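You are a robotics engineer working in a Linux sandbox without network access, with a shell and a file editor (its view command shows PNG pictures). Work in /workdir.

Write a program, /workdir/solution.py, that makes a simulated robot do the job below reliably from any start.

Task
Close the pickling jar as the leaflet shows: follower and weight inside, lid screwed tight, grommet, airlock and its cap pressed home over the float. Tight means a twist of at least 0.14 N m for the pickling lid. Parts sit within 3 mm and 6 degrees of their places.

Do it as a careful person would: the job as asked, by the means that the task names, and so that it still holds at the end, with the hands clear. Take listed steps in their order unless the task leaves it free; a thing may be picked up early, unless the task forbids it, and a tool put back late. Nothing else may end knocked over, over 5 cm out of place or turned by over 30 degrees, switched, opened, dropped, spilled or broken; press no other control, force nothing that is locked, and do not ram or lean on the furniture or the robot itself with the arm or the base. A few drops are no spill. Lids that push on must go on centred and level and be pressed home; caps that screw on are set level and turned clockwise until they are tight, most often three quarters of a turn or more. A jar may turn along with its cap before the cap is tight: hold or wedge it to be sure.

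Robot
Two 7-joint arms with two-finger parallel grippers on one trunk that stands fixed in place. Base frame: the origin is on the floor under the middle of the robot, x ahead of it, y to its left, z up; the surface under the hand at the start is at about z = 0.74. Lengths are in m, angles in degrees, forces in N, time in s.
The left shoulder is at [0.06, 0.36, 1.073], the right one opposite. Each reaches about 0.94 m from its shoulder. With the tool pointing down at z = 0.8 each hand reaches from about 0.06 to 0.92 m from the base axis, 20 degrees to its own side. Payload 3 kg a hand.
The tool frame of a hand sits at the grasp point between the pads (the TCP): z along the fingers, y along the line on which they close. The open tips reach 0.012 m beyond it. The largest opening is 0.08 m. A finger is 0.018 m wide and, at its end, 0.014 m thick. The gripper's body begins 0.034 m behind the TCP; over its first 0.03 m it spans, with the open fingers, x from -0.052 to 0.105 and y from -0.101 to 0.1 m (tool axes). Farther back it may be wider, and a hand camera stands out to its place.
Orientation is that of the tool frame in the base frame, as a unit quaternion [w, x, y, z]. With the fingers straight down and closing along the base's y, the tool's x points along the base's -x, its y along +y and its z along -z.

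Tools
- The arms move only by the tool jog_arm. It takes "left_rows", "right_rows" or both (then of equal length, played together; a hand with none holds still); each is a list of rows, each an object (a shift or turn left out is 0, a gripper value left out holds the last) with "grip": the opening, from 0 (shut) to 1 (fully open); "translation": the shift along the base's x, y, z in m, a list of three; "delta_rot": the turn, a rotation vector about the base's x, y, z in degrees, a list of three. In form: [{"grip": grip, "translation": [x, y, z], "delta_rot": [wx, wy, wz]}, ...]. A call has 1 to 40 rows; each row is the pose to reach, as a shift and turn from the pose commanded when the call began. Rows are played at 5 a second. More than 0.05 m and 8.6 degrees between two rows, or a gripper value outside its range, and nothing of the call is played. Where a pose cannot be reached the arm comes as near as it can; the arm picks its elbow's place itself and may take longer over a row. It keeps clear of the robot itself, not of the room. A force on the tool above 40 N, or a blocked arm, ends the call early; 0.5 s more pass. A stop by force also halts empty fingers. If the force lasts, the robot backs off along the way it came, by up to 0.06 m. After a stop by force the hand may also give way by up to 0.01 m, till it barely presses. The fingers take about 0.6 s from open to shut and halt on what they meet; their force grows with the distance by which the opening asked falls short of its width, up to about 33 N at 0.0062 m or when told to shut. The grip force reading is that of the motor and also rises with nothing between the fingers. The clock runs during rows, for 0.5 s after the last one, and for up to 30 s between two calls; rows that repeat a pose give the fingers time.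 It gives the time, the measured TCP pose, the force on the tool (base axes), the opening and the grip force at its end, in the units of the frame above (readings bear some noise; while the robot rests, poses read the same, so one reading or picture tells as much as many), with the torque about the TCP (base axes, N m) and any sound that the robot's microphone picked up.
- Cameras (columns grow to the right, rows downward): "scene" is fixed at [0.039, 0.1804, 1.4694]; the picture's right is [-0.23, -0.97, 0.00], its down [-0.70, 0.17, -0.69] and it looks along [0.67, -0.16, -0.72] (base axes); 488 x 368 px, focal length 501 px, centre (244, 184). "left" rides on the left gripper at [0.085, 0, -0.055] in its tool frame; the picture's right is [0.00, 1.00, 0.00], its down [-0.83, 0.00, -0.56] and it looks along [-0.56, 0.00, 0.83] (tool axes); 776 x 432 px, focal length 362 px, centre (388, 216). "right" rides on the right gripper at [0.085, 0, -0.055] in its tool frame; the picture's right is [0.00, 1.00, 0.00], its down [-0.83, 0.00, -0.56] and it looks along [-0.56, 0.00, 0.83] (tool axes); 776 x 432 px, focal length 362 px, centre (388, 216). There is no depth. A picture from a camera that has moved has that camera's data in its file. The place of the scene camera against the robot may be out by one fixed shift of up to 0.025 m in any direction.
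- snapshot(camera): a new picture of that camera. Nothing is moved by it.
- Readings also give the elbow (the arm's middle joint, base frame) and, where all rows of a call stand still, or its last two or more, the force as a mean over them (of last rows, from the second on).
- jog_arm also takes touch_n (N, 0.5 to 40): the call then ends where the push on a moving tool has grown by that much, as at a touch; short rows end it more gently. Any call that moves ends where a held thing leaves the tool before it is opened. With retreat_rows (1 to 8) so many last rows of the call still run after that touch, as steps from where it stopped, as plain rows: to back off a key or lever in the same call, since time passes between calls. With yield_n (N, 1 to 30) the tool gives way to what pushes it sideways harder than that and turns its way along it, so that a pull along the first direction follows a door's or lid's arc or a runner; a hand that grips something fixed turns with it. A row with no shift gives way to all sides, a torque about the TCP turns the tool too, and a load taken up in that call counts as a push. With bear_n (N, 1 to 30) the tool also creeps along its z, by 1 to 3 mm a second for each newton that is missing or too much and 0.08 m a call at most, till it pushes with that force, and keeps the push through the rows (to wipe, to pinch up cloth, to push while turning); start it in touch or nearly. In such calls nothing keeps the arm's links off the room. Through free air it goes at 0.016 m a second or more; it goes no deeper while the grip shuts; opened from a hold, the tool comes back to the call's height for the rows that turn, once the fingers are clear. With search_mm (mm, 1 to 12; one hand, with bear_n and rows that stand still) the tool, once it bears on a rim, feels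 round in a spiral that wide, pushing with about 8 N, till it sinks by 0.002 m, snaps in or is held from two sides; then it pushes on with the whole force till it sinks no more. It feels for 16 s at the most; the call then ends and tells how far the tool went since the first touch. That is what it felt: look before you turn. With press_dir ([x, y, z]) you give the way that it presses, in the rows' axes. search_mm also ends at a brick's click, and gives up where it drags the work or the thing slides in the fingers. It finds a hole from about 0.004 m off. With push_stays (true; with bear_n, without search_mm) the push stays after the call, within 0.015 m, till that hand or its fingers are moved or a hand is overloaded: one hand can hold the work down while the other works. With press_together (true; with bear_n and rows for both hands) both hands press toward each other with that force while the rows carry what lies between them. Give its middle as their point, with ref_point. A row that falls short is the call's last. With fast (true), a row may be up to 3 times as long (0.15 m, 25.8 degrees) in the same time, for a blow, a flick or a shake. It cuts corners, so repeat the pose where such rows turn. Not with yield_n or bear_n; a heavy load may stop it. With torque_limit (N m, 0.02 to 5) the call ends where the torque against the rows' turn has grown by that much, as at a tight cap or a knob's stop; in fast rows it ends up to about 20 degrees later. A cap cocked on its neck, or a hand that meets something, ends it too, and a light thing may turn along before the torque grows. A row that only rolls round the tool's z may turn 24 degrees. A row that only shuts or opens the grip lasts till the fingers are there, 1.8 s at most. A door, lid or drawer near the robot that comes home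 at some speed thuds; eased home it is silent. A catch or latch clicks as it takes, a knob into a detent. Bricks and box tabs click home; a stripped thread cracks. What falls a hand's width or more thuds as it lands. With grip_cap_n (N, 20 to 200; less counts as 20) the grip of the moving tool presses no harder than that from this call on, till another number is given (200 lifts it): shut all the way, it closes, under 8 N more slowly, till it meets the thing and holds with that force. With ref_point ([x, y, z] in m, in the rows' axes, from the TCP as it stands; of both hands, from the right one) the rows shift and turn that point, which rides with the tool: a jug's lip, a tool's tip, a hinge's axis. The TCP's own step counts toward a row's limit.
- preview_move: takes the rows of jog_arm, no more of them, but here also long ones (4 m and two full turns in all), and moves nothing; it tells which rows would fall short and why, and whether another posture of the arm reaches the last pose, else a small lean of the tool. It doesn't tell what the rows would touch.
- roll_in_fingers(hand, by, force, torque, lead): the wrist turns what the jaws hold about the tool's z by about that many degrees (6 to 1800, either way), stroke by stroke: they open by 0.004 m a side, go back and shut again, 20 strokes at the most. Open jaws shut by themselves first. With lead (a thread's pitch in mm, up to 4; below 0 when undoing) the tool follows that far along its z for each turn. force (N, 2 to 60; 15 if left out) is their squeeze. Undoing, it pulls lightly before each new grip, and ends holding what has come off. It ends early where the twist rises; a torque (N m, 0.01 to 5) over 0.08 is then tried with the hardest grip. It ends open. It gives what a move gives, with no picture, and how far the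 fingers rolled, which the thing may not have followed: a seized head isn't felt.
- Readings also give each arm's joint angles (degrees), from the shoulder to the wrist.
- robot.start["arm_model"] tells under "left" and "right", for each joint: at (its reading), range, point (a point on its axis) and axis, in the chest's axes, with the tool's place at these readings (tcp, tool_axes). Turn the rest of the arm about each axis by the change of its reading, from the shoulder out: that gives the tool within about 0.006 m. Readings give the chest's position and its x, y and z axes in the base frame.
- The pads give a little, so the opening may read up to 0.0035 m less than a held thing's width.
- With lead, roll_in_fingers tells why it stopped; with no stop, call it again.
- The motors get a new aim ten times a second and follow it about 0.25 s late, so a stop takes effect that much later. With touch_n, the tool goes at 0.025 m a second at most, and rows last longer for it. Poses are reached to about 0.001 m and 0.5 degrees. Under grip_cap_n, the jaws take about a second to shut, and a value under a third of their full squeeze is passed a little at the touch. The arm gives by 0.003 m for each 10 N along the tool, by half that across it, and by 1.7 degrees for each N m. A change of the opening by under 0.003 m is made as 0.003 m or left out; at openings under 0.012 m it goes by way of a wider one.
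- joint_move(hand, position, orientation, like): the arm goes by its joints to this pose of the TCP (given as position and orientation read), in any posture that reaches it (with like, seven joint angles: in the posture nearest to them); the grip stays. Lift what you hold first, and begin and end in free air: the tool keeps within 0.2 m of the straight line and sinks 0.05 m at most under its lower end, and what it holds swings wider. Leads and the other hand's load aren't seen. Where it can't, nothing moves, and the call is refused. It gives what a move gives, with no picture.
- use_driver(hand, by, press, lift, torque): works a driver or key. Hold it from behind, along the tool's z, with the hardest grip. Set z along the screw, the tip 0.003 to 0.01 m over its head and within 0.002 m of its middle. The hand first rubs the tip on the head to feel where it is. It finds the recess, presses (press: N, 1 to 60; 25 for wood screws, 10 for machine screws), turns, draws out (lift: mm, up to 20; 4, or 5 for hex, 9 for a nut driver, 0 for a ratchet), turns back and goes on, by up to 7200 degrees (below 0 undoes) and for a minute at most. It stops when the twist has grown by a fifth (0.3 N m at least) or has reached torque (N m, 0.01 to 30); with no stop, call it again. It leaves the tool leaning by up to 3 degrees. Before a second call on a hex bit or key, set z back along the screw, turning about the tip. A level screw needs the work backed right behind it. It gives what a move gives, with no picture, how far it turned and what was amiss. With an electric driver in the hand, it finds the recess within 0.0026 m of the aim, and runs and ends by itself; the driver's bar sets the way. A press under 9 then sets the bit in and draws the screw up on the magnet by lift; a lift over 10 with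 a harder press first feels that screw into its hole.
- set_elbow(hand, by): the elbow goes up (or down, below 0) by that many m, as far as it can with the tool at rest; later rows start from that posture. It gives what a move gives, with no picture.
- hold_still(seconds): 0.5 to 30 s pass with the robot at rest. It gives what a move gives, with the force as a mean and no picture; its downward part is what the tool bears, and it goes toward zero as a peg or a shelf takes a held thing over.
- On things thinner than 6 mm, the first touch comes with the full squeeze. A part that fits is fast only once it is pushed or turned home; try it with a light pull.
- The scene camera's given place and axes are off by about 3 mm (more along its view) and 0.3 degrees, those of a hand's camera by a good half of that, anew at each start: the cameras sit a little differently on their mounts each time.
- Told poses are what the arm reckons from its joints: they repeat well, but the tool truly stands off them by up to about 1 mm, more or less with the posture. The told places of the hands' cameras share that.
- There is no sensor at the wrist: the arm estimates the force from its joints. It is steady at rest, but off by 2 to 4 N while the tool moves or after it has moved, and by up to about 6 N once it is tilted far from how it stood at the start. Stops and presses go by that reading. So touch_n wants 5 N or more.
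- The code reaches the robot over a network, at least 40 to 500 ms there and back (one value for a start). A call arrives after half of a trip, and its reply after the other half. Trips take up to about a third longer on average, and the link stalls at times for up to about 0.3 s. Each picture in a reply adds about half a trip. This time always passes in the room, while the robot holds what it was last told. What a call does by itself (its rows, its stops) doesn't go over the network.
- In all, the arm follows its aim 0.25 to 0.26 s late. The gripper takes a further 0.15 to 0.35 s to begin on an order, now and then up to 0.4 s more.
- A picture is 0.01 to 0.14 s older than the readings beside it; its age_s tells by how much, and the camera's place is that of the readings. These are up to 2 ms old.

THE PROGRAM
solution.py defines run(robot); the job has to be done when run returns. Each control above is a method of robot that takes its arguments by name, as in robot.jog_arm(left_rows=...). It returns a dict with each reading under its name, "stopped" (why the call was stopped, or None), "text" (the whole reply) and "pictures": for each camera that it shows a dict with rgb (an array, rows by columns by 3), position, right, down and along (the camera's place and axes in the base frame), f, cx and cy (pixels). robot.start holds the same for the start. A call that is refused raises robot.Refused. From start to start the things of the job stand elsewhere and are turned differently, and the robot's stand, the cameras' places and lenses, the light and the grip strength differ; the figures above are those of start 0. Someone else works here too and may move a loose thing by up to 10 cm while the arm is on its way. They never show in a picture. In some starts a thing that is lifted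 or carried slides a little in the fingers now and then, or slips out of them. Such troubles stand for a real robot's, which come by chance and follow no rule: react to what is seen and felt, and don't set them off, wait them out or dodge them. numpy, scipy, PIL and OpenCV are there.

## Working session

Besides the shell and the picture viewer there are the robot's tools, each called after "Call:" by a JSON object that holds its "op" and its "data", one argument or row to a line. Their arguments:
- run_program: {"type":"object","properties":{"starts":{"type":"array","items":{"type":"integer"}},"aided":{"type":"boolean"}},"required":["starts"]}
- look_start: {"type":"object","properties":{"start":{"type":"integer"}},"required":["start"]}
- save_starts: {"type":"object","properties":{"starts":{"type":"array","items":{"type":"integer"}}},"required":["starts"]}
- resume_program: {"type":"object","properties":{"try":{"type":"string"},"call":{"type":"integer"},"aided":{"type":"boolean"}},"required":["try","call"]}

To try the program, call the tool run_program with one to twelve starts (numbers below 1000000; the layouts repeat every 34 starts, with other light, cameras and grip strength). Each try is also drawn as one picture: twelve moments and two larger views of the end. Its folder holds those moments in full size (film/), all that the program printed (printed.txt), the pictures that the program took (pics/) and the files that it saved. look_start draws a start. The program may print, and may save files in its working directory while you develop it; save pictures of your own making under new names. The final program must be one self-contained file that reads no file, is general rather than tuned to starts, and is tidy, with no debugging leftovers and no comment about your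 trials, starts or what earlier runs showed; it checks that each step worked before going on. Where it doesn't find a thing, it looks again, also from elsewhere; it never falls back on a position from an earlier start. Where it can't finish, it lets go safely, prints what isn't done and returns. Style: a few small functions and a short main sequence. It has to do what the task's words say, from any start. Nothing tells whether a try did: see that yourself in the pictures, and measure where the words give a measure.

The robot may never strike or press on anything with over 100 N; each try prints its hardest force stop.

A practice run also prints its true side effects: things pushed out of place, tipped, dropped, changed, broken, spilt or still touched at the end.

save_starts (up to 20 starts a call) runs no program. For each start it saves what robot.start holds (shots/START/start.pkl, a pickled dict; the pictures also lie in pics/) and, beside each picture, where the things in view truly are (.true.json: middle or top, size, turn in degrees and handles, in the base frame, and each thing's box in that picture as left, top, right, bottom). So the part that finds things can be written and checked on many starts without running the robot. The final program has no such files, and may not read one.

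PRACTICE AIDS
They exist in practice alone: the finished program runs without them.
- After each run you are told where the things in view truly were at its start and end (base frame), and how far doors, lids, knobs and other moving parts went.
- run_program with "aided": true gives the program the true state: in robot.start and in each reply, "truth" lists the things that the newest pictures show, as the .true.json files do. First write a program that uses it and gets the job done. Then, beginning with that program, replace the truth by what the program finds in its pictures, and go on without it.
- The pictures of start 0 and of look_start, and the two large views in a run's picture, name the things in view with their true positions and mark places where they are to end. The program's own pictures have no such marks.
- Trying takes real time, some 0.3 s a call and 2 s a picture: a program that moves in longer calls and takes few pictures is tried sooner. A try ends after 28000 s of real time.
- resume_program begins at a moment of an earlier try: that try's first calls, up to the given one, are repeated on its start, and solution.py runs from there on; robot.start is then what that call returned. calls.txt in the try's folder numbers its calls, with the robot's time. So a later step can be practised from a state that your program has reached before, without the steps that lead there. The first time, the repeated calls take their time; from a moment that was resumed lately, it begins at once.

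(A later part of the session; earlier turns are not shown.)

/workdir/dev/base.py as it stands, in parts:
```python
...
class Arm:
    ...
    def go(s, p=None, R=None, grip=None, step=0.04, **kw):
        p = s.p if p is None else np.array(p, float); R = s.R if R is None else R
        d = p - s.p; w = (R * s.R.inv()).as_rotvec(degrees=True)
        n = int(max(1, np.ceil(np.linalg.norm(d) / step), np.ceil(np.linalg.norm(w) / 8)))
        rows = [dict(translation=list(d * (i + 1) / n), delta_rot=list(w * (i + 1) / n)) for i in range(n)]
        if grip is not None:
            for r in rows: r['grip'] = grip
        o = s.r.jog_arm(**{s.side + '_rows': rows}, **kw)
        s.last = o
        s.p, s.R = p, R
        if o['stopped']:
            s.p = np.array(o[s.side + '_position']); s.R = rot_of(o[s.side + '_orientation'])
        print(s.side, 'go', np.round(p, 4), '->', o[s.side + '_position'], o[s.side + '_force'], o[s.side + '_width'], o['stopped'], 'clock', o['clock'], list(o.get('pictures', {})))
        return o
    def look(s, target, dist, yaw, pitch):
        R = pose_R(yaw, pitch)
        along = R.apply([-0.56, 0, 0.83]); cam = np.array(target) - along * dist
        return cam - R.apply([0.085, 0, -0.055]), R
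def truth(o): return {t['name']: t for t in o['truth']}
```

View /workdir/v/l006.png

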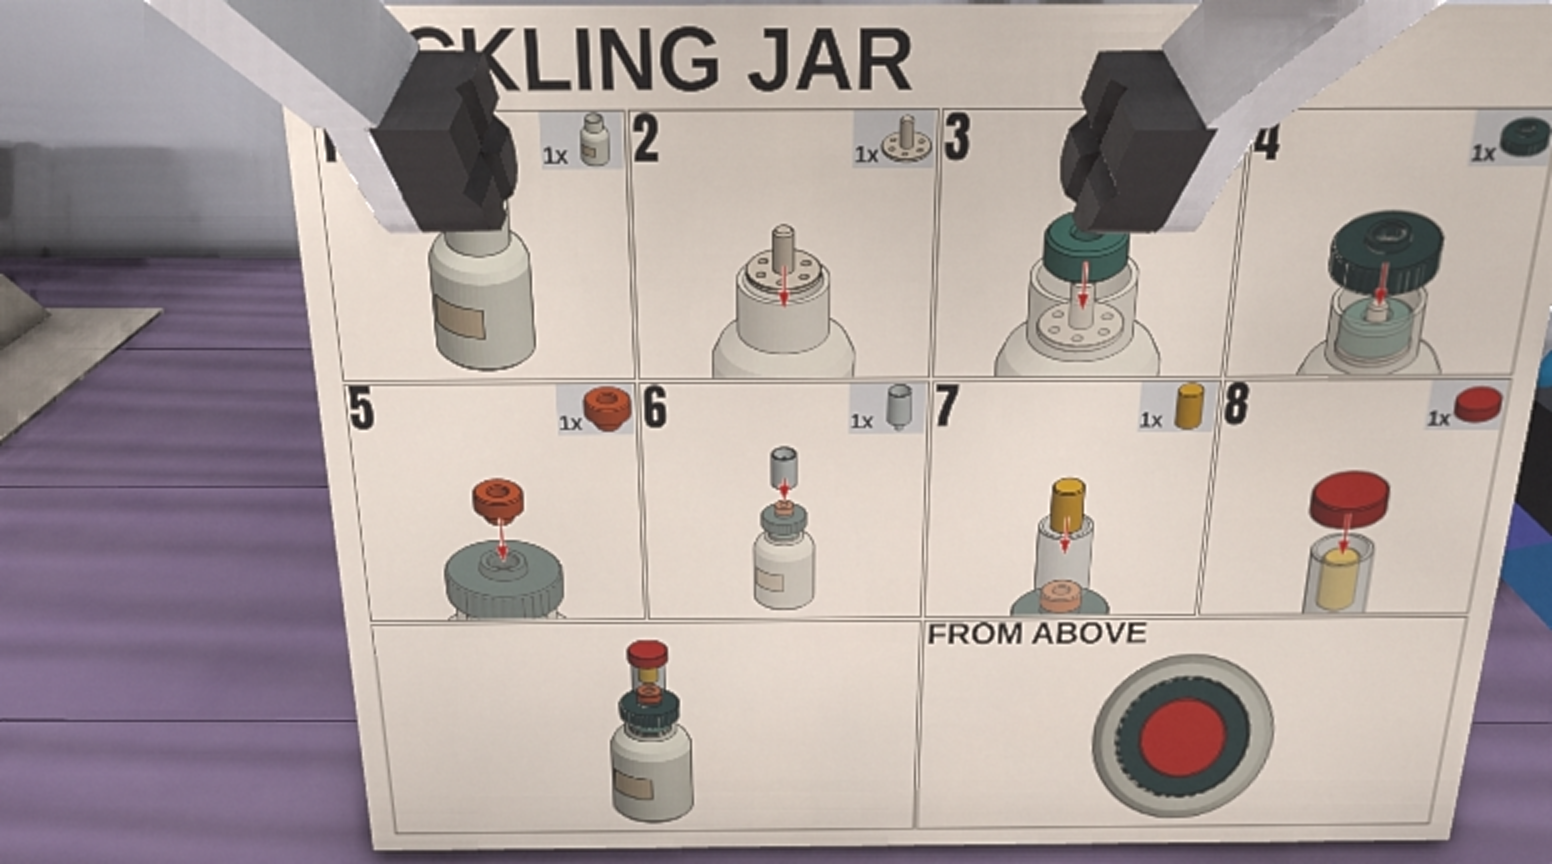

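View /workdir/v/l008.png

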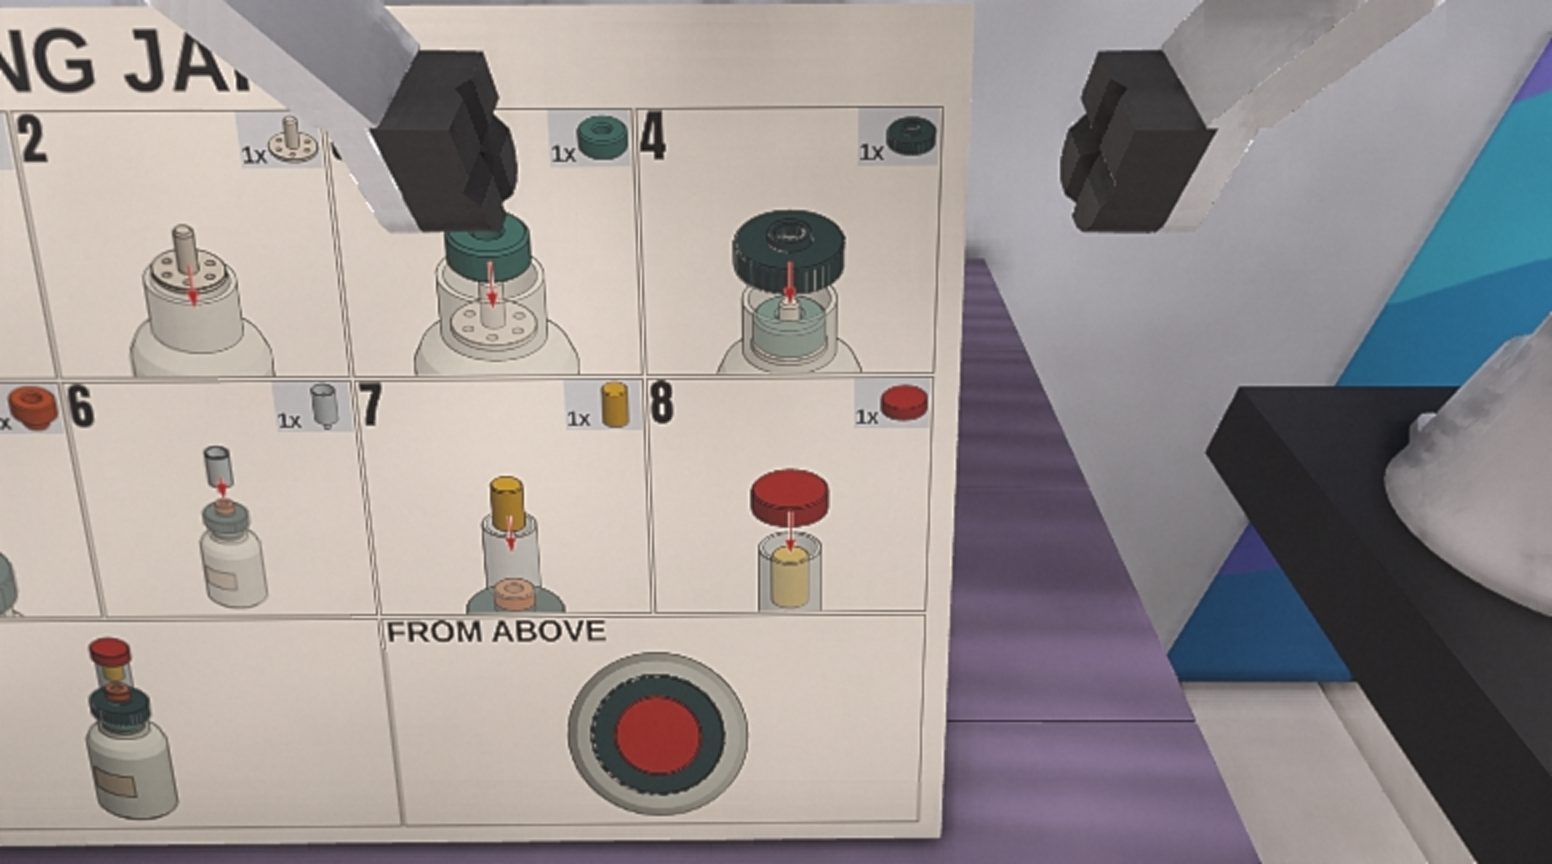

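```bash
cd /workdir; grep -A10 -e "--- 26 " -e "--- 23 " v/tab.txt; cat > dev/e2.py <<'E'
def run(robot):
    T = truth(robot.start)
    L = Arm(robot, 'left'); Rr = Arm(robot, 'right')
    Rr.go([0.35, -0.45, 1.25])
    log = []
    for n in ['pickling jar', 'airlock', 'pickling lid', 'pickling weight', 'pickle follower', 'airlock float', 'rubber grommet', 'airlock cap']:
        t = T[n]; c = np.array(t['centre']); c[2] = t['foot_top_z'][1]
        yaw = -20
        for pitch, dist in [(34, 0.135), (0, 0.125), (-25, 0.17)]:
            p, R = L.look(c, dist, yaw, pitch)
            L.go([L.p[0], L.p[1], 0.98])
            L.go([p[0], p[1], 0.98], R)
            L.go(p, R, touch_n=15) if False else L.go(p, R, step=0.02)
            o = robot.snapshot(camera='left')
            log.append((n, pitch, o['pictures']['left'], o['left_position'], o['left_orientation'], o['truth']))
    pickle.dump(log, open('close.pkl', 'wb'))
E
cat dev/base.py dev/e2.py > solution.py
```

```text
--- 23 [0.5366, 0.2613, 1.0568] [0.5604, -0.2078, 1.0801] [1.0875 0.4801 1.8817] 505.5 [-0.0001, 0.0001, 1.073]
   airlock                [0.448, -0.026, 0.777] [0.034, 0.034, 0.066] -148.0 0 [0.744, 0.81] slr
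   airlock cap            [0.339, -0.056, 0.746] [0.041, 0.041, 0.012] 35.0 0 [0.74, 0.752] slr
   airlock float          [0.404, 0.048, 0.755] [0.02, 0.02, 0.03] -81.0 0 [0.74, 0.77] slr
   drying block           [0.448, -0.026, 0.75] [0.06, 0.06, 0.02] -148.0 0 [0.74, 0.76] slr
   pickle follower        [0.579, 0.105, 0.755] [0.044, 0.044, 0.03] 2.0 0 [0.74, 0.77] slr
   pickling jar           [0.715, 0.138, 0.81] [0.084, 0.084, 0.14] -36.0 0 [0.74, 0.88] slr
   pickling jar leaflet   [0.619, -0.271, 0.873] [0.42, 0.193, 0.265] -177.0 0 [0.74, 1.005] slr
   pickling lid           [0.68, -0.032, 0.751] [0.062, 0.062, 0.022] 100.0 0 [0.74, 0.762] slr
   pickling weight        [0.448, 0.129, 0.749] [0.042, 0.04, 0.018] 89.0 0 [0.74, 0.758] slr
   rubber grommet         [0.465, -0.12, 0.749] [0.026, 0.026, 0.018] -107.0 0 [0.74, 0.758] slr
--
--- 26 [0.4918, 0.1882, 1.0524] [0.5348, -0.2166, 1.0877] [1.2088 0.2865 1.3455] 447.1 [0.0, 0.0, 1.073]
   airlock                [0.368, -0.091, 0.777] [0.034, 0.034, 0.066] -159.0 0 [0.744, 0.81] slr
   airlock cap            [0.371, 0.04, 0.746] [0.041, 0.041, 0.012] 103.0 0 [0.74, 0.752] slr
   airlock float          [0.642, 0.041, 0.755] [0.02, 0.02, 0.03] 47.0 0 [0.74, 0.77] slr
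   drying block           [0.368, -0.091, 0.75] [0.06, 0.06, 0.02] -159.0 0 [0.74, 0.76] slr
   pickle follower        [0.624, -0.144, 0.755] [0.044, 0.044, 0.03] 110.0 0 [0.74, 0.77] slr
   pickling jar           [0.336, 0.144, 0.81] [0.084, 0.084, 0.14] -30.0 0 [0.74, 0.88] slr
   pickling jar leaflet   [0.58, -0.304, 0.873] [0.42, 0.193, 0.265] -180.0 0 [0.74, 1.005] slr
   pickling lid           [0.73, -0.094, 0.751] [0.062, 0.062, 0.022] 91.0 0 [0.74, 0.762] slr
   pickling weight        [0.559, -0.027, 0.749] [0.042, 0.04, 0.018] -18.0 0 [0.74, 0.758] slr
   rubber grommet         [0.577, 0.147, 0.749] [0.026, 0.026, 0.018] -24.0 0 [0.74, 0.758] slr
```

```bash
cd /workdir; cat > dev/reach.py <<'E'
import pickle, json, numpy as np
for s in range(34):
    T={}
    for c in ['scene','left','right']:
        for t in json.load(open(f'shots/{s}/pics/000_{c}.true.json'))['things']:
            T.setdefault(t['name'],t)
    out=[]
    for n,t in T.items():
        if n in('pickling jar leaflet','drying block'): continue
        p=np.array(t['centre'][:2]); dl=np.linalg.norm(p-[.06,.36]); dr=np.linalg.norm(p-[.06,-.36])
        if n=='pickling jar' or dl>0.77: out.append('%s L%.3f R%.3f'%(n.split()[-1],dl,dr))
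    print(s,' | '.join(out))
E
python3 dev/reach.py
cat > dev/e2.py <<'E'
def run(robot):
    T = truth(robot.start)
    L = Arm(robot, 'left'); Rr = Arm(robot, 'right')
    Rr.go([0.35, -0.45, 1.25])
    log = []
    jar = np.array(T['pickling jar']['centre'])
    for n in ['pickling jar', 'airlock', 'pickling lid', 'pickling weight', 'pickle follower', 'airlock float', 'rubber grommet', 'airlock cap']:
        t = T[n]; c = np.array(t['centre']); c[2] = t['foot_top_z'][1]
        if n != 'pickling jar' and (np.linalg.norm((c - jar)[:2]) < 0.2 or c[1] < -0.095 or np.linalg.norm(c[:2] - [.06, .36]) > 0.68): continue
        yaw = -20
        for pitch, dist in [(34, 0.135), (0, 0.125), (-25, 0.17)]:
            p, R = L.look(c, dist, yaw, pitch)
            L.go([L.p[0], L.p[1], 0.98])
            L.go([p[0], p[1], 0.98], R)
            L.go(p, R, step=0.02)
            o = robot.snapshot(camera='left')
            log.append((n, pitch, o['pictures']['left'], o['left_position'], o['left_orientation'], o['truth']))
    L.go([L.p[0], L.p[1], 0.98])
    pickle.dump(log, open('close.pkl', 'wb'))
E
cat dev/base.py dev/e2.py > solution.py
python3 - <<'E'
import json,numpy as np
for s in range(34):
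    T={}
    for c in ['scene','left','right']:
        for t in json.load(open(f'/workdir/shots/{s}/pics/000_{c}.true.json'))['things']:
            T.setdefault(t['name'],t)
    jar=np.array(T['pickling jar']['centre'])
    print(s,[n for n,t in T.items() if not (np.linalg.norm((np.array(t['centre']) - jar)[:2]) < 0.2 or t['centre'][1] < -0.095 or np.linalg.norm(np.array(t['centre'][:2]) - [.06, .36]) > 0.68)])
E
```

```text
0 jar L0.464 R0.537 | follower L0.898 R0.862
1 jar L0.731 R0.622 | weight L0.863 R0.734 | lid L0.805 R0.823
2 jar L0.593 R0.653 | weight L0.796 R0.842
3 jar L0.668 R0.700 | lid L0.837 R0.889
4 jar L0.739 R0.614 | follower L0.819 R0.830
5 jar L0.749 R0.520 | weight L0.859 R0.688
6 jar L0.460 R0.427 | weight L0.905 R0.744 | float L0.859 R0.635
7 jar L0.504 R0.691
8 jar L0.896 R0.808 | follower L0.842 R0.914
9 jar L0.536 R0.621 | weight L0.831 R0.811
10 jar L0.860 R0.762 | follower L0.828 R0.894
11 jar L0.579 R0.627 | weight L0.801 R0.800
12 jar L0.608 R0.652 | follower L0.772 R0.878 | lid L0.807 R0.730
13 jar L0.808 R0.667 | follower L0.904 R0.867 | weight L0.890 R0.761 | float L0.931 R0.716
14 jar L0.498 R0.564 | follower L0.778 R0.736
15 jar L0.683 R0.689 | weight L0.779 R0.762 | lid L0.774 R0.871
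16 jar L0.640 R0.560 | follower L0.884 R0.753
17 jar L0.585 R0.719
18 jar L0.741 R0.639 | follower L0.814 R0.819 | weight L0.840 R0.728
19 jar L0.689 R0.580 | lid L0.807 R0.699
20 jar L0.645 R0.703 | weight L0.863 R0.902 | lid L0.781 R0.803
21 jar L0.685 R0.807
22 jar L0.746 R0.764 | follower L0.782 R0.976 | lid L0.815 R0.934
23 jar L0.692 R0.823
24 jar L0.743 R0.648 | follower L0.829 R0.652 | weight L0.870 R0.744 | float L0.816 R0.783
25 jar L0.477 R0.682 | follower L0.836 R0.791
26 jar L0.350 R0.575 | lid L0.809 R0.721
27 jar L0.702 R0.565 | follower L0.793 R0.713 | lid L0.832 R0.837
28 jar L0.714 R0.745 | follower L0.839 R0.828
29 jar L0.795 R0.682 | follower L0.876 R0.854 | float L0.867 R0.643 | grommet L0.899 R0.757
30 jar L0.803 R0.700 | weight L0.843 R0.849
31 jar L0.576 R0.514 | follower L0.961 R0.800 | lid L0.823 R0.785 | grommet L0.832 R0.661
32 jar L0.686 R0.716 | weight L0.780 R0.711 | lid L0.828 R0.863 | grommet L0.845 R0.707
33 jar L0.716 R0.708 | weight L0.847 R0.816 | grommet L0.842 R0.739
0 []
1 ['airlock cap']
2 []
3 ['pickling weight', 'airlock', 'airlock cap', 'drying block']
4 ['rubber grommet', 'airlock cap']
5 ['pickling lid']
6 ['rubber grommet', 'airlock cap']
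7 ['airlock float', 'airlock cap']
8 ['pickling weight', 'airlock float', 'airlock cap']
9 []
10 ['rubber grommet']
11 []
12 []
13 ['airlock cap']
14 []
15 ['airlock float']
16 ['airlock cap']
17 ['airlock float', 'airlock', 'drying block']
18 ['pickling lid', 'airlock cap']
19 ['airlock float']
20 ['rubber grommet', 'airlock cap']
21 ['pickling weight', 'airlock float', 'rubber grommet', 'airlock', 'airlock cap']
22 ['pickling weight', 'airlock cap']
23 ['pickling weight', 'airlock float', 'airlock', 'airlock cap', 'drying block']
24 ['pickling lid']
25 ['airlock', 'drying block']
26 ['pickling weight', 'airlock float', 'rubber grommet', 'airlock', 'drying block']
27 ['pickling weight', 'airlock float']
28 ['pickling weight', 'airlock float', 'airlock', 'airlock cap', 'drying block']
29 ['airlock cap']
30 ['airlock float', 'rubber grommet', 'airlock', 'drying block']
31 []
32 []
33 ['airlock float', 'airlock', 'airlock cap', 'drying block']
```

```bash
cd /workdir; sed -i 's/> 0.68): continue/> 0.705): continue/' dev/e2.py; cat dev/base.py dev/e2.py > solution.py
```

```text
(no output)
```

Call:
{"op": "run_program", "data": {
  "starts": [26,18,6],
  "aided": true
}}

```text
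start 26: the program crashed; ended at 6 s after 5 calls; force stops 0; side effects: none; picture: runs/005_start26/film.png
truly, at the start (base frame, m): pickling jar middle [0.336, 0.144, 0.81], turned -30.0 degrees; pickle follower middle [0.624, -0.144, 0.755], turned 110.0 degrees; pickling weight middle [0.559, -0.027, 0.749], turned -18.0 degrees; airlock float middle [0.642, 0.041, 0.755], turned 47.0 degrees; pickling lid middle [0.73, -0.094, 0.751], turned 91.0 degrees; rubber grommet middle [0.577, 0.147, 0.749], turned -24.0 degrees; airlock middle [0.368, -0.091, 0.777], turned -159.0 degrees; airlock cap middle [0.371, 0.04, 0.746], turned 103.0 degrees; pickling jar leaflet middle [0.58, -0.304, 0.873], turned -180.0 degrees; drying block middle [0.368, -0.091, 0.75], turned -159.0 degrees
truly, at the end (base frame, m): pickling jar middle [0.336, 0.144, 0.81], turned -30.0 degrees; pickle follower middle [0.624, -0.144, 0.755], turned 110.0 degrees; pickling weight middle [0.559, -0.027, 0.749], turned -18.0 degrees; airlock float middle [0.642, 0.041, 0.755], turned 47.0 degrees; pickling lid middle [0.73, -0.094, 0.751], turned 91.0 degrees; rubber grommet middle [0.577, 0.147, 0.749], turned -24.0 degrees; airlock middle [0.368, -0.091, 0.777], turned -159.0 degrees; airlock cap middle [0.371, 0.04, 0.746], turned 103.0 degrees; drying block middle [0.368, -0.091, 0.75], turned -159.0 degrees
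right go [ 0.35 -0.45  1.25] -> [0.3505, -0.4497, 1.2495] [0.8, -0.2, -1.5] 0.08 None clock 2.4 []
left go [0.4918 0.1882 0.98  ] -> [0.4912, 0.1884, 0.9797] [0.6, 0.7, 1.0] 0.08 None clock 3.3 []
left go [0.3733 0.1304 0.98  ] -> [0.3729, 0.1308, 0.9804] [0.8, 0.7, 1.0] 0.08 None clock 5.0 []
left go [0.3733 0.1304 0.922 ] -> [0.3734, 0.1308, 0.9224] [1.3, -0.3, -0.3] 0.08 None clock 6.2 []
Traceback (most recent call last):
  File "solution.py", line 49, in run
    log.append((n, pitch, o['pictures']['left'], o['left_position'], o['left_orientation'], o['truth']))
                                                 ~^^^^^^^^^^^^^^^^^
KeyError: 'left_position'

start 18: the program crashed; ended at 8 s after 5 calls; force stops 0; side effects: none; picture: runs/005_start18/film.png
truly, at the start (base frame, m): pickling jar middle [0.643, -0.098, 0.81], turned -47.0 degrees; pickle follower middle [0.793, 0.006, 0.755], turned 43.0 degrees; pickling weight middle [0.748, -0.122, 0.749], turned 136.0 degrees; airlock float middle [0.712, 0.131, 0.755], turned -47.0 degrees; pickling lid middle [0.5, 0.132, 0.751], turned -121.0 degrees; rubber grommet middle [0.636, 0.041, 0.749], turned 60.0 degrees; airlock middle [0.459, -0.079, 0.777], turned 157.0 degrees; airlock cap middle [0.423, 0.005, 0.746], turned -160.0 degrees; pickling jar leaflet middle [0.643, -0.324, 0.873], turned -172.0 degrees; drying block middle [0.459, -0.079, 0.75], turned 157.0 degrees
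truly, at the end (base frame, m): pickling jar middle [0.643, -0.098, 0.81], turned -47.0 degrees; pickle follower middle [0.793, 0.006, 0.755], turned 43.0 degrees; pickling weight middle [0.748, -0.122, 0.749], turned 136.0 degrees; airlock float middle [0.712, 0.131, 0.755], turned -47.0 degrees; pickling lid middle [0.5, 0.132, 0.751], turned -121.0 degrees; rubber grommet middle [0.636, 0.041, 0.749], turned 60.0 degrees; airlock middle [0.459, -0.079, 0.777], turned 157.0 degrees; airlock cap middle [0.423, 0.005, 0.746], turned -160.0 degrees; drying block middle [0.459, -0.079, 0.75], turned 157.0 degrees; pickling jar leaflet middle [0.643, -0.324, 0.873], turned -172.0 degrees
right go [ 0.35 -0.45  1.25] -> [0.3503, -0.4499, 1.2501] [1.5, 1.6, -0.3] 0.08 None clock 2.2 []
left go [0.6382 0.1574 0.98  ] -> [0.6372, 0.1577, 0.9803] [-0.5, 1.7, -3.0] 0.08 None clock 3.5 []
left go [ 0.6803 -0.1116  0.98  ] -> [0.665, -0.0181, 0.9799] [-0.9, 2.6, -4.4] 0.08 None clock 5.8 []
left go [ 0.6803 -0.1116  0.922 ] -> [0.6651, -0.0176, 0.9217] [-0.1, 0.6, -4.4] 0.08 None clock 7.1 []
Traceback (most recent call last):
  File "solution.py", line 49, in run
    log.append((n, pitch, o['pictures']['left'], o['left_position'], o['left_orientation'], o['truth']))
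                                                 ~^^^^^^^^^^^^^^^^^
KeyError: 'left_position'

start 6: the program crashed; ended at 8 s after 5 calls; force stops 0; side effects: none; picture: runs/005_start6/film.png
truly, at the start (base frame, m): pickling jar middle [0.319, -0.02, 0.81], turned -7.0 degrees; pickle follower middle [0.636, -0.039, 0.755], turned -78.0 degrees; pickling weight middle [0.783, -0.185, 0.749], turned 40.0 degrees; airlock float middle [0.682, -0.233, 0.755], turned 106.0 degrees; pickling lid middle [0.53, -0.166, 0.751], turned 66.0 degrees; rubber grommet middle [0.528, -0.086, 0.749], turned -116.0 degrees; airlock middle [0.445, -0.054, 0.777], turned -174.0 degrees; airlock cap middle [0.56, 0.01, 0.746], turned -48.0 degrees; pickling jar leaflet middle [0.519, -0.413, 0.873], turned 173.0 degrees; drying block middle [0.445, -0.054, 0.75], turned -174.0 degrees
truly, at the end (base frame, m): pickling jar middle [0.319, -0.02, 0.81], turned -7.0 degrees; pickle follower middle [0.636, -0.039, 0.755], turned -78.0 degrees; pickling weight middle [0.783, -0.185, 0.749], turned 40.0 degrees; airlock float middle [0.682, -0.233, 0.755], turned 106.0 degrees; pickling lid middle [0.53, -0.166, 0.751], turned 66.0 degrees; rubber grommet middle [0.528, -0.086, 0.749], turned -116.0 degrees; airlock middle [0.445, -0.054, 0.777], turned -174.0 degrees; airlock cap middle [0.56, 0.01, 0.746], turned -48.0 degrees; drying block middle [0.445, -0.054, 0.75], turned -174.0 degrees; pickling jar leaflet middle [0.519, -0.413, 0.873], turned 173.0 degrees
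right go [ 0.35 -0.45  1.25] -> [0.3498, -0.45, 1.2492] [0.3, -1.4, -1.2] 0.08 None clock 2.3 []
left go [0.5492 0.1586 0.98  ] -> [0.5494, 0.159, 0.9804] [1.3, -0.4, -1.1] 0.08 None clock 3.4 []
left go [ 0.3563 -0.0336  0.98  ] -> [0.3553, -0.0338, 0.9798] [0.7, 1.1, -1.3] 0.08 None clock 5.7 []
left go [ 0.3563 -0.0336  0.922 ] -> [0.356, -0.0329, 0.9225] [2.0, -0.8, -0.7] 0.08 None clock 7.0 []
Traceback (most recent call last):
  File "solution.py", line 49, in run
    log.append((n, pitch, o['pictures']['left'], o['left_position'], o['left_orientation'], o['truth']))
                                                 ~^^^^^^^^^^^^^^^^^
KeyError: 'left_position'
```

```bash
cd /workdir; sed -i "s/o\['left_position'\], o\['left_orientation'\], o\['truth'\]/L.last['left_position'], L.last['left_orientation'], o['truth']/; s/if n != 'pickling jar' and (/if n == 'pickling jar' and np.linalg.norm(c[:2] - [.06, .36]) > 0.6: continue\n        if n != 'pickling jar' and (/" dev/e2.py
sed -i "s/if o\['stopped'\]:/if o['stopped'] or np.linalg.norm(np.array(o[s.side + '_position']) - p) > 0.004:/" dev/base.py; cat dev/base.py dev/e2.py > solution.py
```

```text
(no output)
```

Call:
{"op": "run_program", "data": {
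  "starts": [26,18,6],
  "aided": true
}}

```text
start 26: the program ran to its end; ended at 82 s after 62 calls; force stops 0; side effects: none; picture: runs/006_start26/film.png
truly, at the start (base frame, m): pickling jar middle [0.336, 0.144, 0.81], turned -30.0 degrees; pickle follower middle [0.624, -0.144, 0.755], turned 110.0 degrees; pickling weight middle [0.559, -0.027, 0.749], turned -18.0 degrees; airlock float middle [0.642, 0.041, 0.755], turned 47.0 degrees; pickling lid middle [0.73, -0.094, 0.751], turned 91.0 degrees; rubber grommet middle [0.577, 0.147, 0.749], turned -24.0 degrees; airlock middle [0.368, -0.091, 0.777], turned -159.0 degrees; airlock cap middle [0.371, 0.04, 0.746], turned 103.0 degrees; pickling jar leaflet middle [0.58, -0.304, 0.873], turned -180.0 degrees; drying block middle [0.368, -0.091, 0.75], turned -159.0 degrees
truly, at the end (base frame, m): pickling jar middle [0.336, 0.144, 0.81], turned -30.0 degrees; pickle follower middle [0.624, -0.144, 0.755], turned 110.0 degrees; pickling weight middle [0.559, -0.027, 0.749], turned -18.0 degrees; airlock float middle [0.642, 0.041, 0.755], turned 47.0 degrees; pickling lid middle [0.73, -0.094, 0.751], turned 91.0 degrees; rubber grommet middle [0.577, 0.147, 0.749], turned -24.0 degrees; airlock middle [0.368, -0.091, 0.777], turned -159.0 degrees; airlock cap middle [0.371, 0.04, 0.746], turned 103.0 degrees; drying block middle [0.368, -0.091, 0.75], turned -159.0 degrees
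  0.98  ] -> [0.5964, -0.042, 0.981] [0.6, -1.3, 0.2] 0.08 None clock 36.8 []
left go [ 0.5731 -0.0321  0.98  ] -> [0.5739, -0.0318, 0.9805] [-1.3, -0.3, 0.9] 0.08 None clock 38.7 []
left go [ 0.5731 -0.0321  0.8068] -> [0.5735, -0.0326, 0.8073] [0.4, -0.6, 0.6] 0.08 None clock 41.1 []
left go [ 0.5731 -0.0321  0.98  ] -> [0.5734, -0.0325, 0.9801] [-0.6, -0.4, -0.8] 0.08 None clock 42.7 []
left go [ 0.5161 -0.0114  0.98  ] -> [0.5163, -0.0113, 0.9807] [-0.5, 0.6, 0.7] 0.08 None clock 44.1 []
left go [ 0.5161 -0.0114  0.8317] -> [0.5166, -0.0113, 0.8316] [-0.2, 1.3, -0.6] 0.08 None clock 46.2 []
left go [ 0.5161 -0.0114  0.98  ] -> [0.5163, -0.0121, 0.9812] [-0.7, -0.1, 0.2] 0.08 None clock 47.7 []
left go [0.6793 0.0274 0.98  ] -> [0.6618, 0.0235, 0.9807] [0.1, 0.8, -0.9] 0.08 None clock 50.0 []
left go [0.6793 0.0274 0.812 ] -> [0.6643, 0.026, 0.9336] [0.6, -0.2, -0.1] 0.08 None clock 51.3 []
left go [0.6643 0.026  0.98  ] -> [0.6624, 0.0258, 0.9597] [0.5, 0.4, -0.3] 0.08 None clock 52.7 []
left go [0.6561 0.0359 0.98  ] -> [0.6558, 0.0357, 0.9803] [-0.7, -0.7, 0.3] 0.08 None clock 54.5 []
left go [0.6561 0.0359 0.8188] -> [0.6562, 0.0366, 0.8188] [-1.0, -0.2, 0.4] 0.08 None clock 56.8 []
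left go [0.6561 0.0359 0.98  ] -> [0.6558, 0.036, 0.9809] [-0.1, 1.2, -0.9] 0.08 None clock 58.5 []
left go [0.5991 0.0566 0.98  ] -> [0.599, 0.0578, 0.9801] [1.0, -0.3, 0.0] 0.08 None clock 59.8 []
left go [0.5991 0.0566 0.8437] -> [0.5997, 0.0579, 0.8432] [-0.4, -0.1, 1.4] 0.08 None clock 61.8 []
left go [0.5991 0.0566 0.98  ] -> [0.5989, 0.0569, 0.9807] [-0.4, 0.5, 0.9] 0.08 None clock 63.2 []
left go [0.6143 0.1334 0.98  ] -> [0.6136, 0.1329, 0.9801] [1.1, 0.7, 0.0] 0.08 None clock 66.1 []
left go [0.6143 0.1334 0.8   ] -> [0.6134, 0.1333, 0.7994] [-0.4, 0.0, 0.4] 0.08 None clock 68.5 []
left go [0.6143 0.1334 0.98  ] -> [0.6137, 0.133, 0.98] [0.8, 0.7, -0.6] 0.08 None clock 70.1 []
left go [0.5911 0.1419 0.98  ] -> [0.5905, 0.1415, 0.98] [-0.8, 0.9, -0.4] 0.08 None clock 71.7 []
left go [0.5911 0.1419 0.8068] -> [0.5903, 0.1416, 0.8072] [0.1, 0.9, 2.0] 0.08 None clock 74.0 []
left go [0.5911 0.1419 0.98  ] -> [0.5902, 0.1418, 0.9802] [-1.3, 0.1, 0.2] 0.08 None clock 75.8 []
left go [0.5341 0.1626 0.98  ] -> [0.5328, 0.1622, 0.9806] [-0.3, 1.0, 0.7] 0.08 None clock 77.2 []
left go [0.5341 0.1626 0.8317] -> [0.534, 0.1622, 0.8319] [0.0, 0.2, 1.0] 0.08 None clock 79.3 []
left go [0.5341 0.1626 0.98  ] -> [0.534, 0.1627, 0.9801] [0.4, 1.0, -0.2] 0.08 None clock 81.5 []

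start 18: the program ran to its end; ended at 60 s after 38 calls; force stops 0; side effects: none; picture: runs/006_start18/film.png
truly, at the start (base frame, m): pickling jar middle [0.643, -0.098, 0.81], turned -47.0 degrees; pickle follower middle [0.793, 0.006, 0.755], turned 43.0 degrees; pickling weight middle [0.748, -0.122, 0.749], turned 136.0 degrees; airlock float middle [0.712, 0.131, 0.755], turned -47.0 degrees; pickling lid middle [0.5, 0.132, 0.751], turned -121.0 degrees; rubber grommet middle [0.636, 0.041, 0.749], turned 60.0 degrees; airlock middle [0.459, -0.079, 0.777], turned 157.0 degrees; airlock cap middle [0.423, 0.005, 0.746], turned -160.0 degrees; pickling jar leaflet middle [0.643, -0.324, 0.873], turned -172.0 degrees; drying block middle [0.459, -0.079, 0.75], turned 157.0 degrees
truly, at the end (base frame, m): pickling jar middle [0.643, -0.098, 0.81], turned -47.0 degrees; pickle follower middle [0.793, 0.006, 0.755], turned 43.0 degrees; pickling weight middle [0.748, -0.122, 0.749], turned 136.0 degrees; airlock float middle [0.712, 0.131, 0.755], turned -47.0 degrees; pickling lid middle [0.5, 0.132, 0.751], turned -121.0 degrees; rubber grommet middle [0.636, 0.041, 0.749], turned 60.0 degrees; airlock middle [0.46, -0.08, 0.777], turned 157.0 degrees; airlock cap middle [0.423, 0.005, 0.746], turned -160.0 degrees; drying block middle [0.46, -0.08, 0.75], turned 157.0 degrees
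-0.3, 2.1, -5.7] 0.08 None clock 9.7 []
left go [0.5141 0.1269 0.98  ] -> [0.5136, 0.1264, 0.9807] [0.8, 1.5, -3.4] 0.08 None clock 11.3 []
left go [0.5141 0.1269 0.8108] -> [0.5141, 0.1269, 0.8111] [0.9, 1.0, -2.6] 0.08 None clock 13.9 []
left go [0.5141 0.1269 0.98  ] -> [0.514, 0.1274, 0.9799] [0.8, 1.9, -3.1] 0.08 None clock 15.8 []
left go [0.4571 0.1476 0.98  ] -> [0.4561, 0.1477, 0.9801] [-0.2, 2.6, -0.6] 0.08 None clock 17.3 []
left go [0.4571 0.1476 0.8357] -> [0.4566, 0.1472, 0.8358] [-0.5, 2.0, -0.1] 0.08 None clock 20.1 []
left go [0.4571 0.1476 0.98  ] -> [0.4571, 0.1474, 0.9797] [0.7, 1.4, -1.1] 0.08 None clock 23.1 []
left go [0.7493 0.1174 0.98  ] -> [0.7099, 0.121, 0.9807] [-1.1, 2.8, -5.3] 0.08 None clock 25.5 []
left go [0.7493 0.1174 0.812 ] -> [0.7125, 0.1217, 0.9615] [0.5, 1.8, -5.3] 0.08 None clock 27.6 []
left go [0.7125 0.1217 0.98  ] -> [0.7095, 0.1223, 0.9795] [-1.2, 2.5, -6.9] 0.08 None clock 29.0 []
left go [0.7261 0.1259 0.98  ] -> [0.7228, 0.1258, 0.9791] [0.2, 2.5, -4.1] 0.08 None clock 30.7 []
left go [0.7261 0.1259 0.8188] -> [0.7226, 0.1261, 0.8184] [0.5, 1.0, -1.6] 0.08 None clock 33.4 []
left go [0.7261 0.1259 0.98  ] -> [0.7223, 0.1264, 0.9798] [-0.2, 1.0, -3.9] 0.08 None clock 35.4 []
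left go [0.6691 0.1466 0.98  ] -> [0.6659, 0.1479, 0.9789] [0.7, 2.3, 0.6] 0.08 None clock 36.8 []
left go [0.6691 0.1466 0.8437] -> [0.6657, 0.1465, 0.8433] [0.6, 2.1, -2.8] 0.08 None clock 38.9 []
left go [0.6691 0.1466 0.98  ] -> [0.6657, 0.1477, 0.979] [1.1, 1.5, -1.9] 0.08 None clock 40.7 []
left go [ 0.4603 -0.0086  0.98  ] -> [0.4568, -0.0077, 0.9794] [-0.5, 0.3, -6.3] 0.08 None clock 43.0 []
left go [ 0.4603 -0.0086  0.794 ] -> [0.4572, -0.0094, 0.8032] [-8.7, 9.7, 25.8] 0.0795 None clock 45.6 []
left go [ 0.4572 -0.0094  0.98  ] -> [0.4563, -0.0081, 0.9703] [-1.5, 2.3, -4.9] 0.08 None clock 47.6 []
left go [ 4.371e-01 -1.000e-04  9.800e-01] -> [0.4372, -0.0002, 0.9801] [-0.8, 0.9, -2.4] 0.08 None clock 49.4 []
left go [ 4.371e-01 -1.000e-04  8.008e-01] -> [0.4365, -0.0008, 0.8011] [-0.1, 2.5, -2.5] 0.08 None clock 51.9 []
left go [ 4.371e-01 -1.000e-04  9.800e-01] -> [0.4376, 0.0004, 0.9786] [0.3, 1.4, -2.8] 0.08 None clock 53.9 []
left go [0.3801 0.0206 0.98  ] -> [0.3809, 0.0205, 0.9794] [-0.5, 1.0, -1.3] 0.08 None clock 55.4 []
left go [0.3801 0.0206 0.8257] -> [0.3803, 0.0207, 0.8254] [-1.1, 2.6, -0.2] 0.08 None clock 57.6 []
left go [0.3801 0.0206 0.98  ] -> [0.3802, 0.0204, 0.9799] [0.0, 1.5, -0.4] 0.08 None clock 59.4 []

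start 6: the program ran to its end; ended at 76 s after 50 calls; force stops 0; side effects: none; picture: runs/006_start6/film.png
truly, at the start (base frame, m): pickling jar middle [0.319, -0.02, 0.81], turned -7.0 degrees; pickle follower middle [0.636, -0.039, 0.755], turned -78.0 degrees; pickling weight middle [0.783, -0.185, 0.749], turned 40.0 degrees; airlock float middle [0.682, -0.233, 0.755], turned 106.0 degrees; pickling lid middle [0.53, -0.166, 0.751], turned 66.0 degrees; rubber grommet middle [0.528, -0.086, 0.749], turned -116.0 degrees; airlock middle [0.445, -0.054, 0.777], turned -174.0 degrees; airlock cap middle [0.56, 0.01, 0.746], turned -48.0 degrees; pickling jar leaflet middle [0.519, -0.413, 0.873], turned 173.0 degrees; drying block middle [0.445, -0.054, 0.75], turned -174.0 degrees
truly, at the end (base frame, m): pickling jar middle [0.319, -0.02, 0.81], turned -7.0 degrees; pickle follower middle [0.629, 0.033, 0.755], turned -77.0 degrees; pickling weight middle [0.783, -0.185, 0.749], turned 40.0 degrees; airlock float middle [0.682, -0.233, 0.755], turned 106.0 degrees; pickling lid middle [0.53, -0.166, 0.751], turned 66.0 degrees; rubber grommet middle [0.528, -0.086, 0.749], turned -116.0 degrees; airlock middle [0.445, -0.054, 0.777], turned -174.0 degrees; airlock cap middle [0.56, 0.01, 0.746], turned -48.0 degrees; drying block middle [0.445, -0.054, 0.75], turned -174.0 degrees
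8 None clock 24.4 []
left go [ 0.6501 -0.0441  0.98  ] -> [0.6502, -0.0448, 0.9791] [-0.2, -1.3, -0.8] 0.08 None clock 26.1 []
left go [ 0.6501 -0.0441  0.8188] -> [0.6506, -0.0446, 0.8177] [1.2, 0.0, 0.3] 0.08 None clock 28.7 []
left go [ 0.6501 -0.0441  0.98  ] -> [0.6503, -0.0439, 0.9793] [0.3, -1.6, -1.8] 0.08 None clock 30.8 []
left go [ 0.5931 -0.0234  0.98  ] -> [0.5936, -0.0231, 0.9785] [1.5, -1.0, -0.7] 0.08 None clock 32.5 []
left go [ 0.5931 -0.0234  0.8437] -> [0.5937, -0.023, 0.8424] [0.6, 0.1, 0.9] 0.08 None clock 34.6 []
left go [ 0.5931 -0.0234  0.98  ] -> [0.5936, -0.0231, 0.9787] [0.8, -0.3, -1.3] 0.08 None clock 36.7 []
left go [ 0.5653 -0.0996  0.98  ] -> [0.5666, -0.0969, 0.9789] [0.9, 0.0, -2.0] 0.08 None clock 39.2 []
left go [ 0.5653 -0.0996  0.8   ] -> [0.5664, -0.0967, 0.7992] [1.3, -0.5, -0.6] 0.08 None clock 41.8 []
left go [ 0.5653 -0.0996  0.98  ] -> [0.5667, -0.0973, 0.9797] [0.9, -1.4, -3.2] 0.08 None clock 44.1 []
left go [ 0.5421 -0.0911  0.98  ] -> [0.5441, -0.0879, 0.9785] [1.2, 0.4, 0.0] 0.08 None clock 46.0 []
left go [ 0.5421 -0.0911  0.8068] -> [0.5412, -0.0913, 0.8072] [0.5, -0.5, -0.8] 0.08 None clock 48.6 []
left go [ 0.5421 -0.0911  0.98  ] -> [0.5416, -0.0914, 0.9798] [0.0, -0.1, -0.6] 0.08 None clock 50.7 []
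left go [ 0.4851 -0.0704  0.98  ] -> [0.4842, -0.0707, 0.98] [1.3, -1.9, -1.3] 0.08 None clock 52.2 []
left go [ 0.4851 -0.0704  0.8317] -> [0.4843, -0.071, 0.8323] [1.4, 1.4, 0.3] 0.08 None clock 54.6 []
left go [ 0.4851 -0.0704  0.98  ] -> [0.4842, -0.071, 0.9807] [0.5, -0.3, -0.8] 0.08 None clock 56.6 []
left go [ 0.5973 -0.0036  0.98  ] -> [0.5972, -0.0034, 0.9798] [-0.8, -0.9, -0.4] 0.08 None clock 59.2 []
left go [ 0.5973 -0.0036  0.794 ] -> [0.597, -0.0041, 0.7947] [0.2, 0.1, 0.5] 0.08 None clock 61.9 []
left go [ 0.5973 -0.0036  0.98  ] -> [0.5968, -0.0039, 0.9809] [0.3, -1.2, -2.0] 0.08 None clock 64.0 []
left go [0.5741 0.0049 0.98  ] -> [0.5737, 0.0046, 0.9792] [2.4, -1.2, -0.9] 0.08 None clock 65.8 []
left go [0.5741 0.0049 0.8008] -> [0.5735, 0.0044, 0.8016] [1.5, -0.6, -1.0] 0.08 None clock 68.4 []
left go [0.5741 0.0049 0.98  ] -> [0.5732, 0.0042, 0.9805] [1.3, -0.2, -1.8] 0.08 None clock 70.5 []
left go [0.5171 0.0256 0.98  ] -> [0.5171, 0.0252, 0.9805] [1.9, 0.1, 0.3] 0.08 None clock 72.1 []
left go [0.5171 0.0256 0.8257] -> [0.5162, 0.0258, 0.8268] [-0.8, 0.1, -0.4] 0.08 None clock 74.4 []
left go [0.5171 0.0256 0.98  ] -> [0.5163, 0.0253, 0.9812] [0.3, -0.4, -1.8] 0.08 None clock 76.4 []
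```

```bash
cd /workdir; ls runs/006_start26; cat > dev/close.py <<'E'
import pickle, numpy as np, cv2, sys
def proj(p,X):
    d=np.asarray(X)-p['position']; z=d@p['along']
    return np.stack([p['cx']+p['f']*(d@p['right'])/z,p['cy']+p['f']*(d@p['down'])/z],-1)
G={}
for r in ['006_start26','006_start18','006_start6']:
    for n,pitch,p,pos,q,tr in pickle.load(open(f'runs/{r}/close.pkl','rb')):
        t=[t for t in tr if t['name']==n]
        if not t: continue
        u,v=proj(p,t[0]['centre']); z=(np.array(t[0]['centre'])-p['position'])@p['along']
        h=max(t[0]['size'])*0.8*p['f']/z
        if n=='pickling jar': c=np.array(t[0]['centre'])+[0,0,0.05]; u,v=proj(p,c); h=170
        s=300/h
        M=np.array([[-s,0,300+s*u],[0,-s,300+s*v]])
        G.setdefault(n,[]).append(cv2.warpAffine(p['rgb'][:,:,::-1],M,(600,600),flags=cv2.INTER_CUBIC))
for n,ims in G.items():
    ims=ims[:6]
    while len(ims)%3: ims.append(ims[0]*0)
    cv2.imwrite('v/c_'+n.split()[-1]+'.png',np.vstack([np.hstack(ims[i:i+3]) for i in range(0,len(ims),3)]))
    print(n,len(ims))
E
python3 dev/close.py
```

```text
calls.txt
close.pkl
film
film.png
pics
printed.txt
solution.py
pickling jar 6
airlock 3
pickling weight 3
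airlock float 6
rubber grommet 6
pickling lid 3
airlock cap 6
pickle follower 3
```

View /workdir/v/c_jar.png

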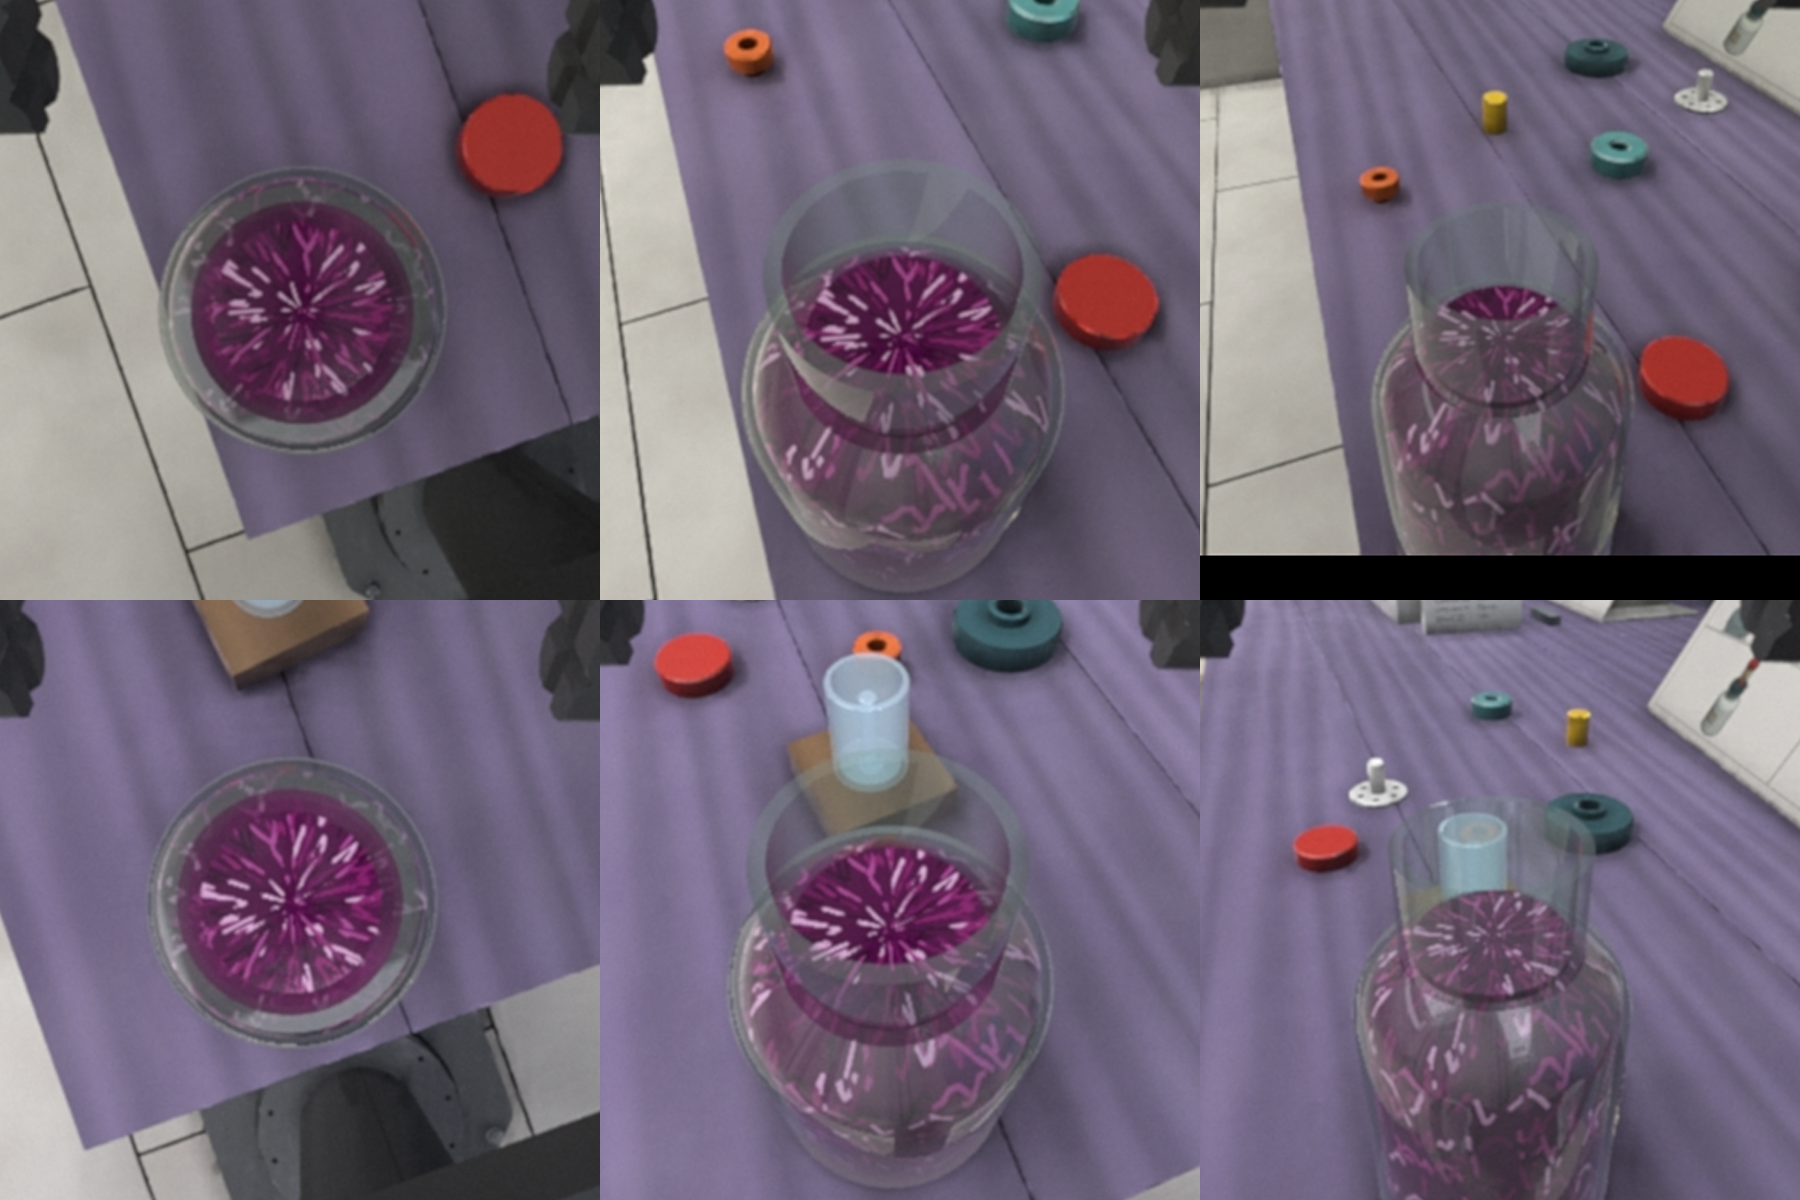

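```bash
cd /workdir; python3 -c "
import cv2,numpy as np
r=lambda n:cv2.imread(f'v/c_{n}.png')
cv2.imwrite('v/a.png',np.vstack([r('airlock'),r('lid')]))
cv2.imwrite('v/b.png',np.vstack([r('weight'),r('follower')]))
cv2.imwrite('v/c.png',cv2.resize(np.vstack([r('grommet')[:600],r('float')[:600],r('cap')[600:]]),None,fx=.8,fy=.8))
"
```

```text
(no output)
```

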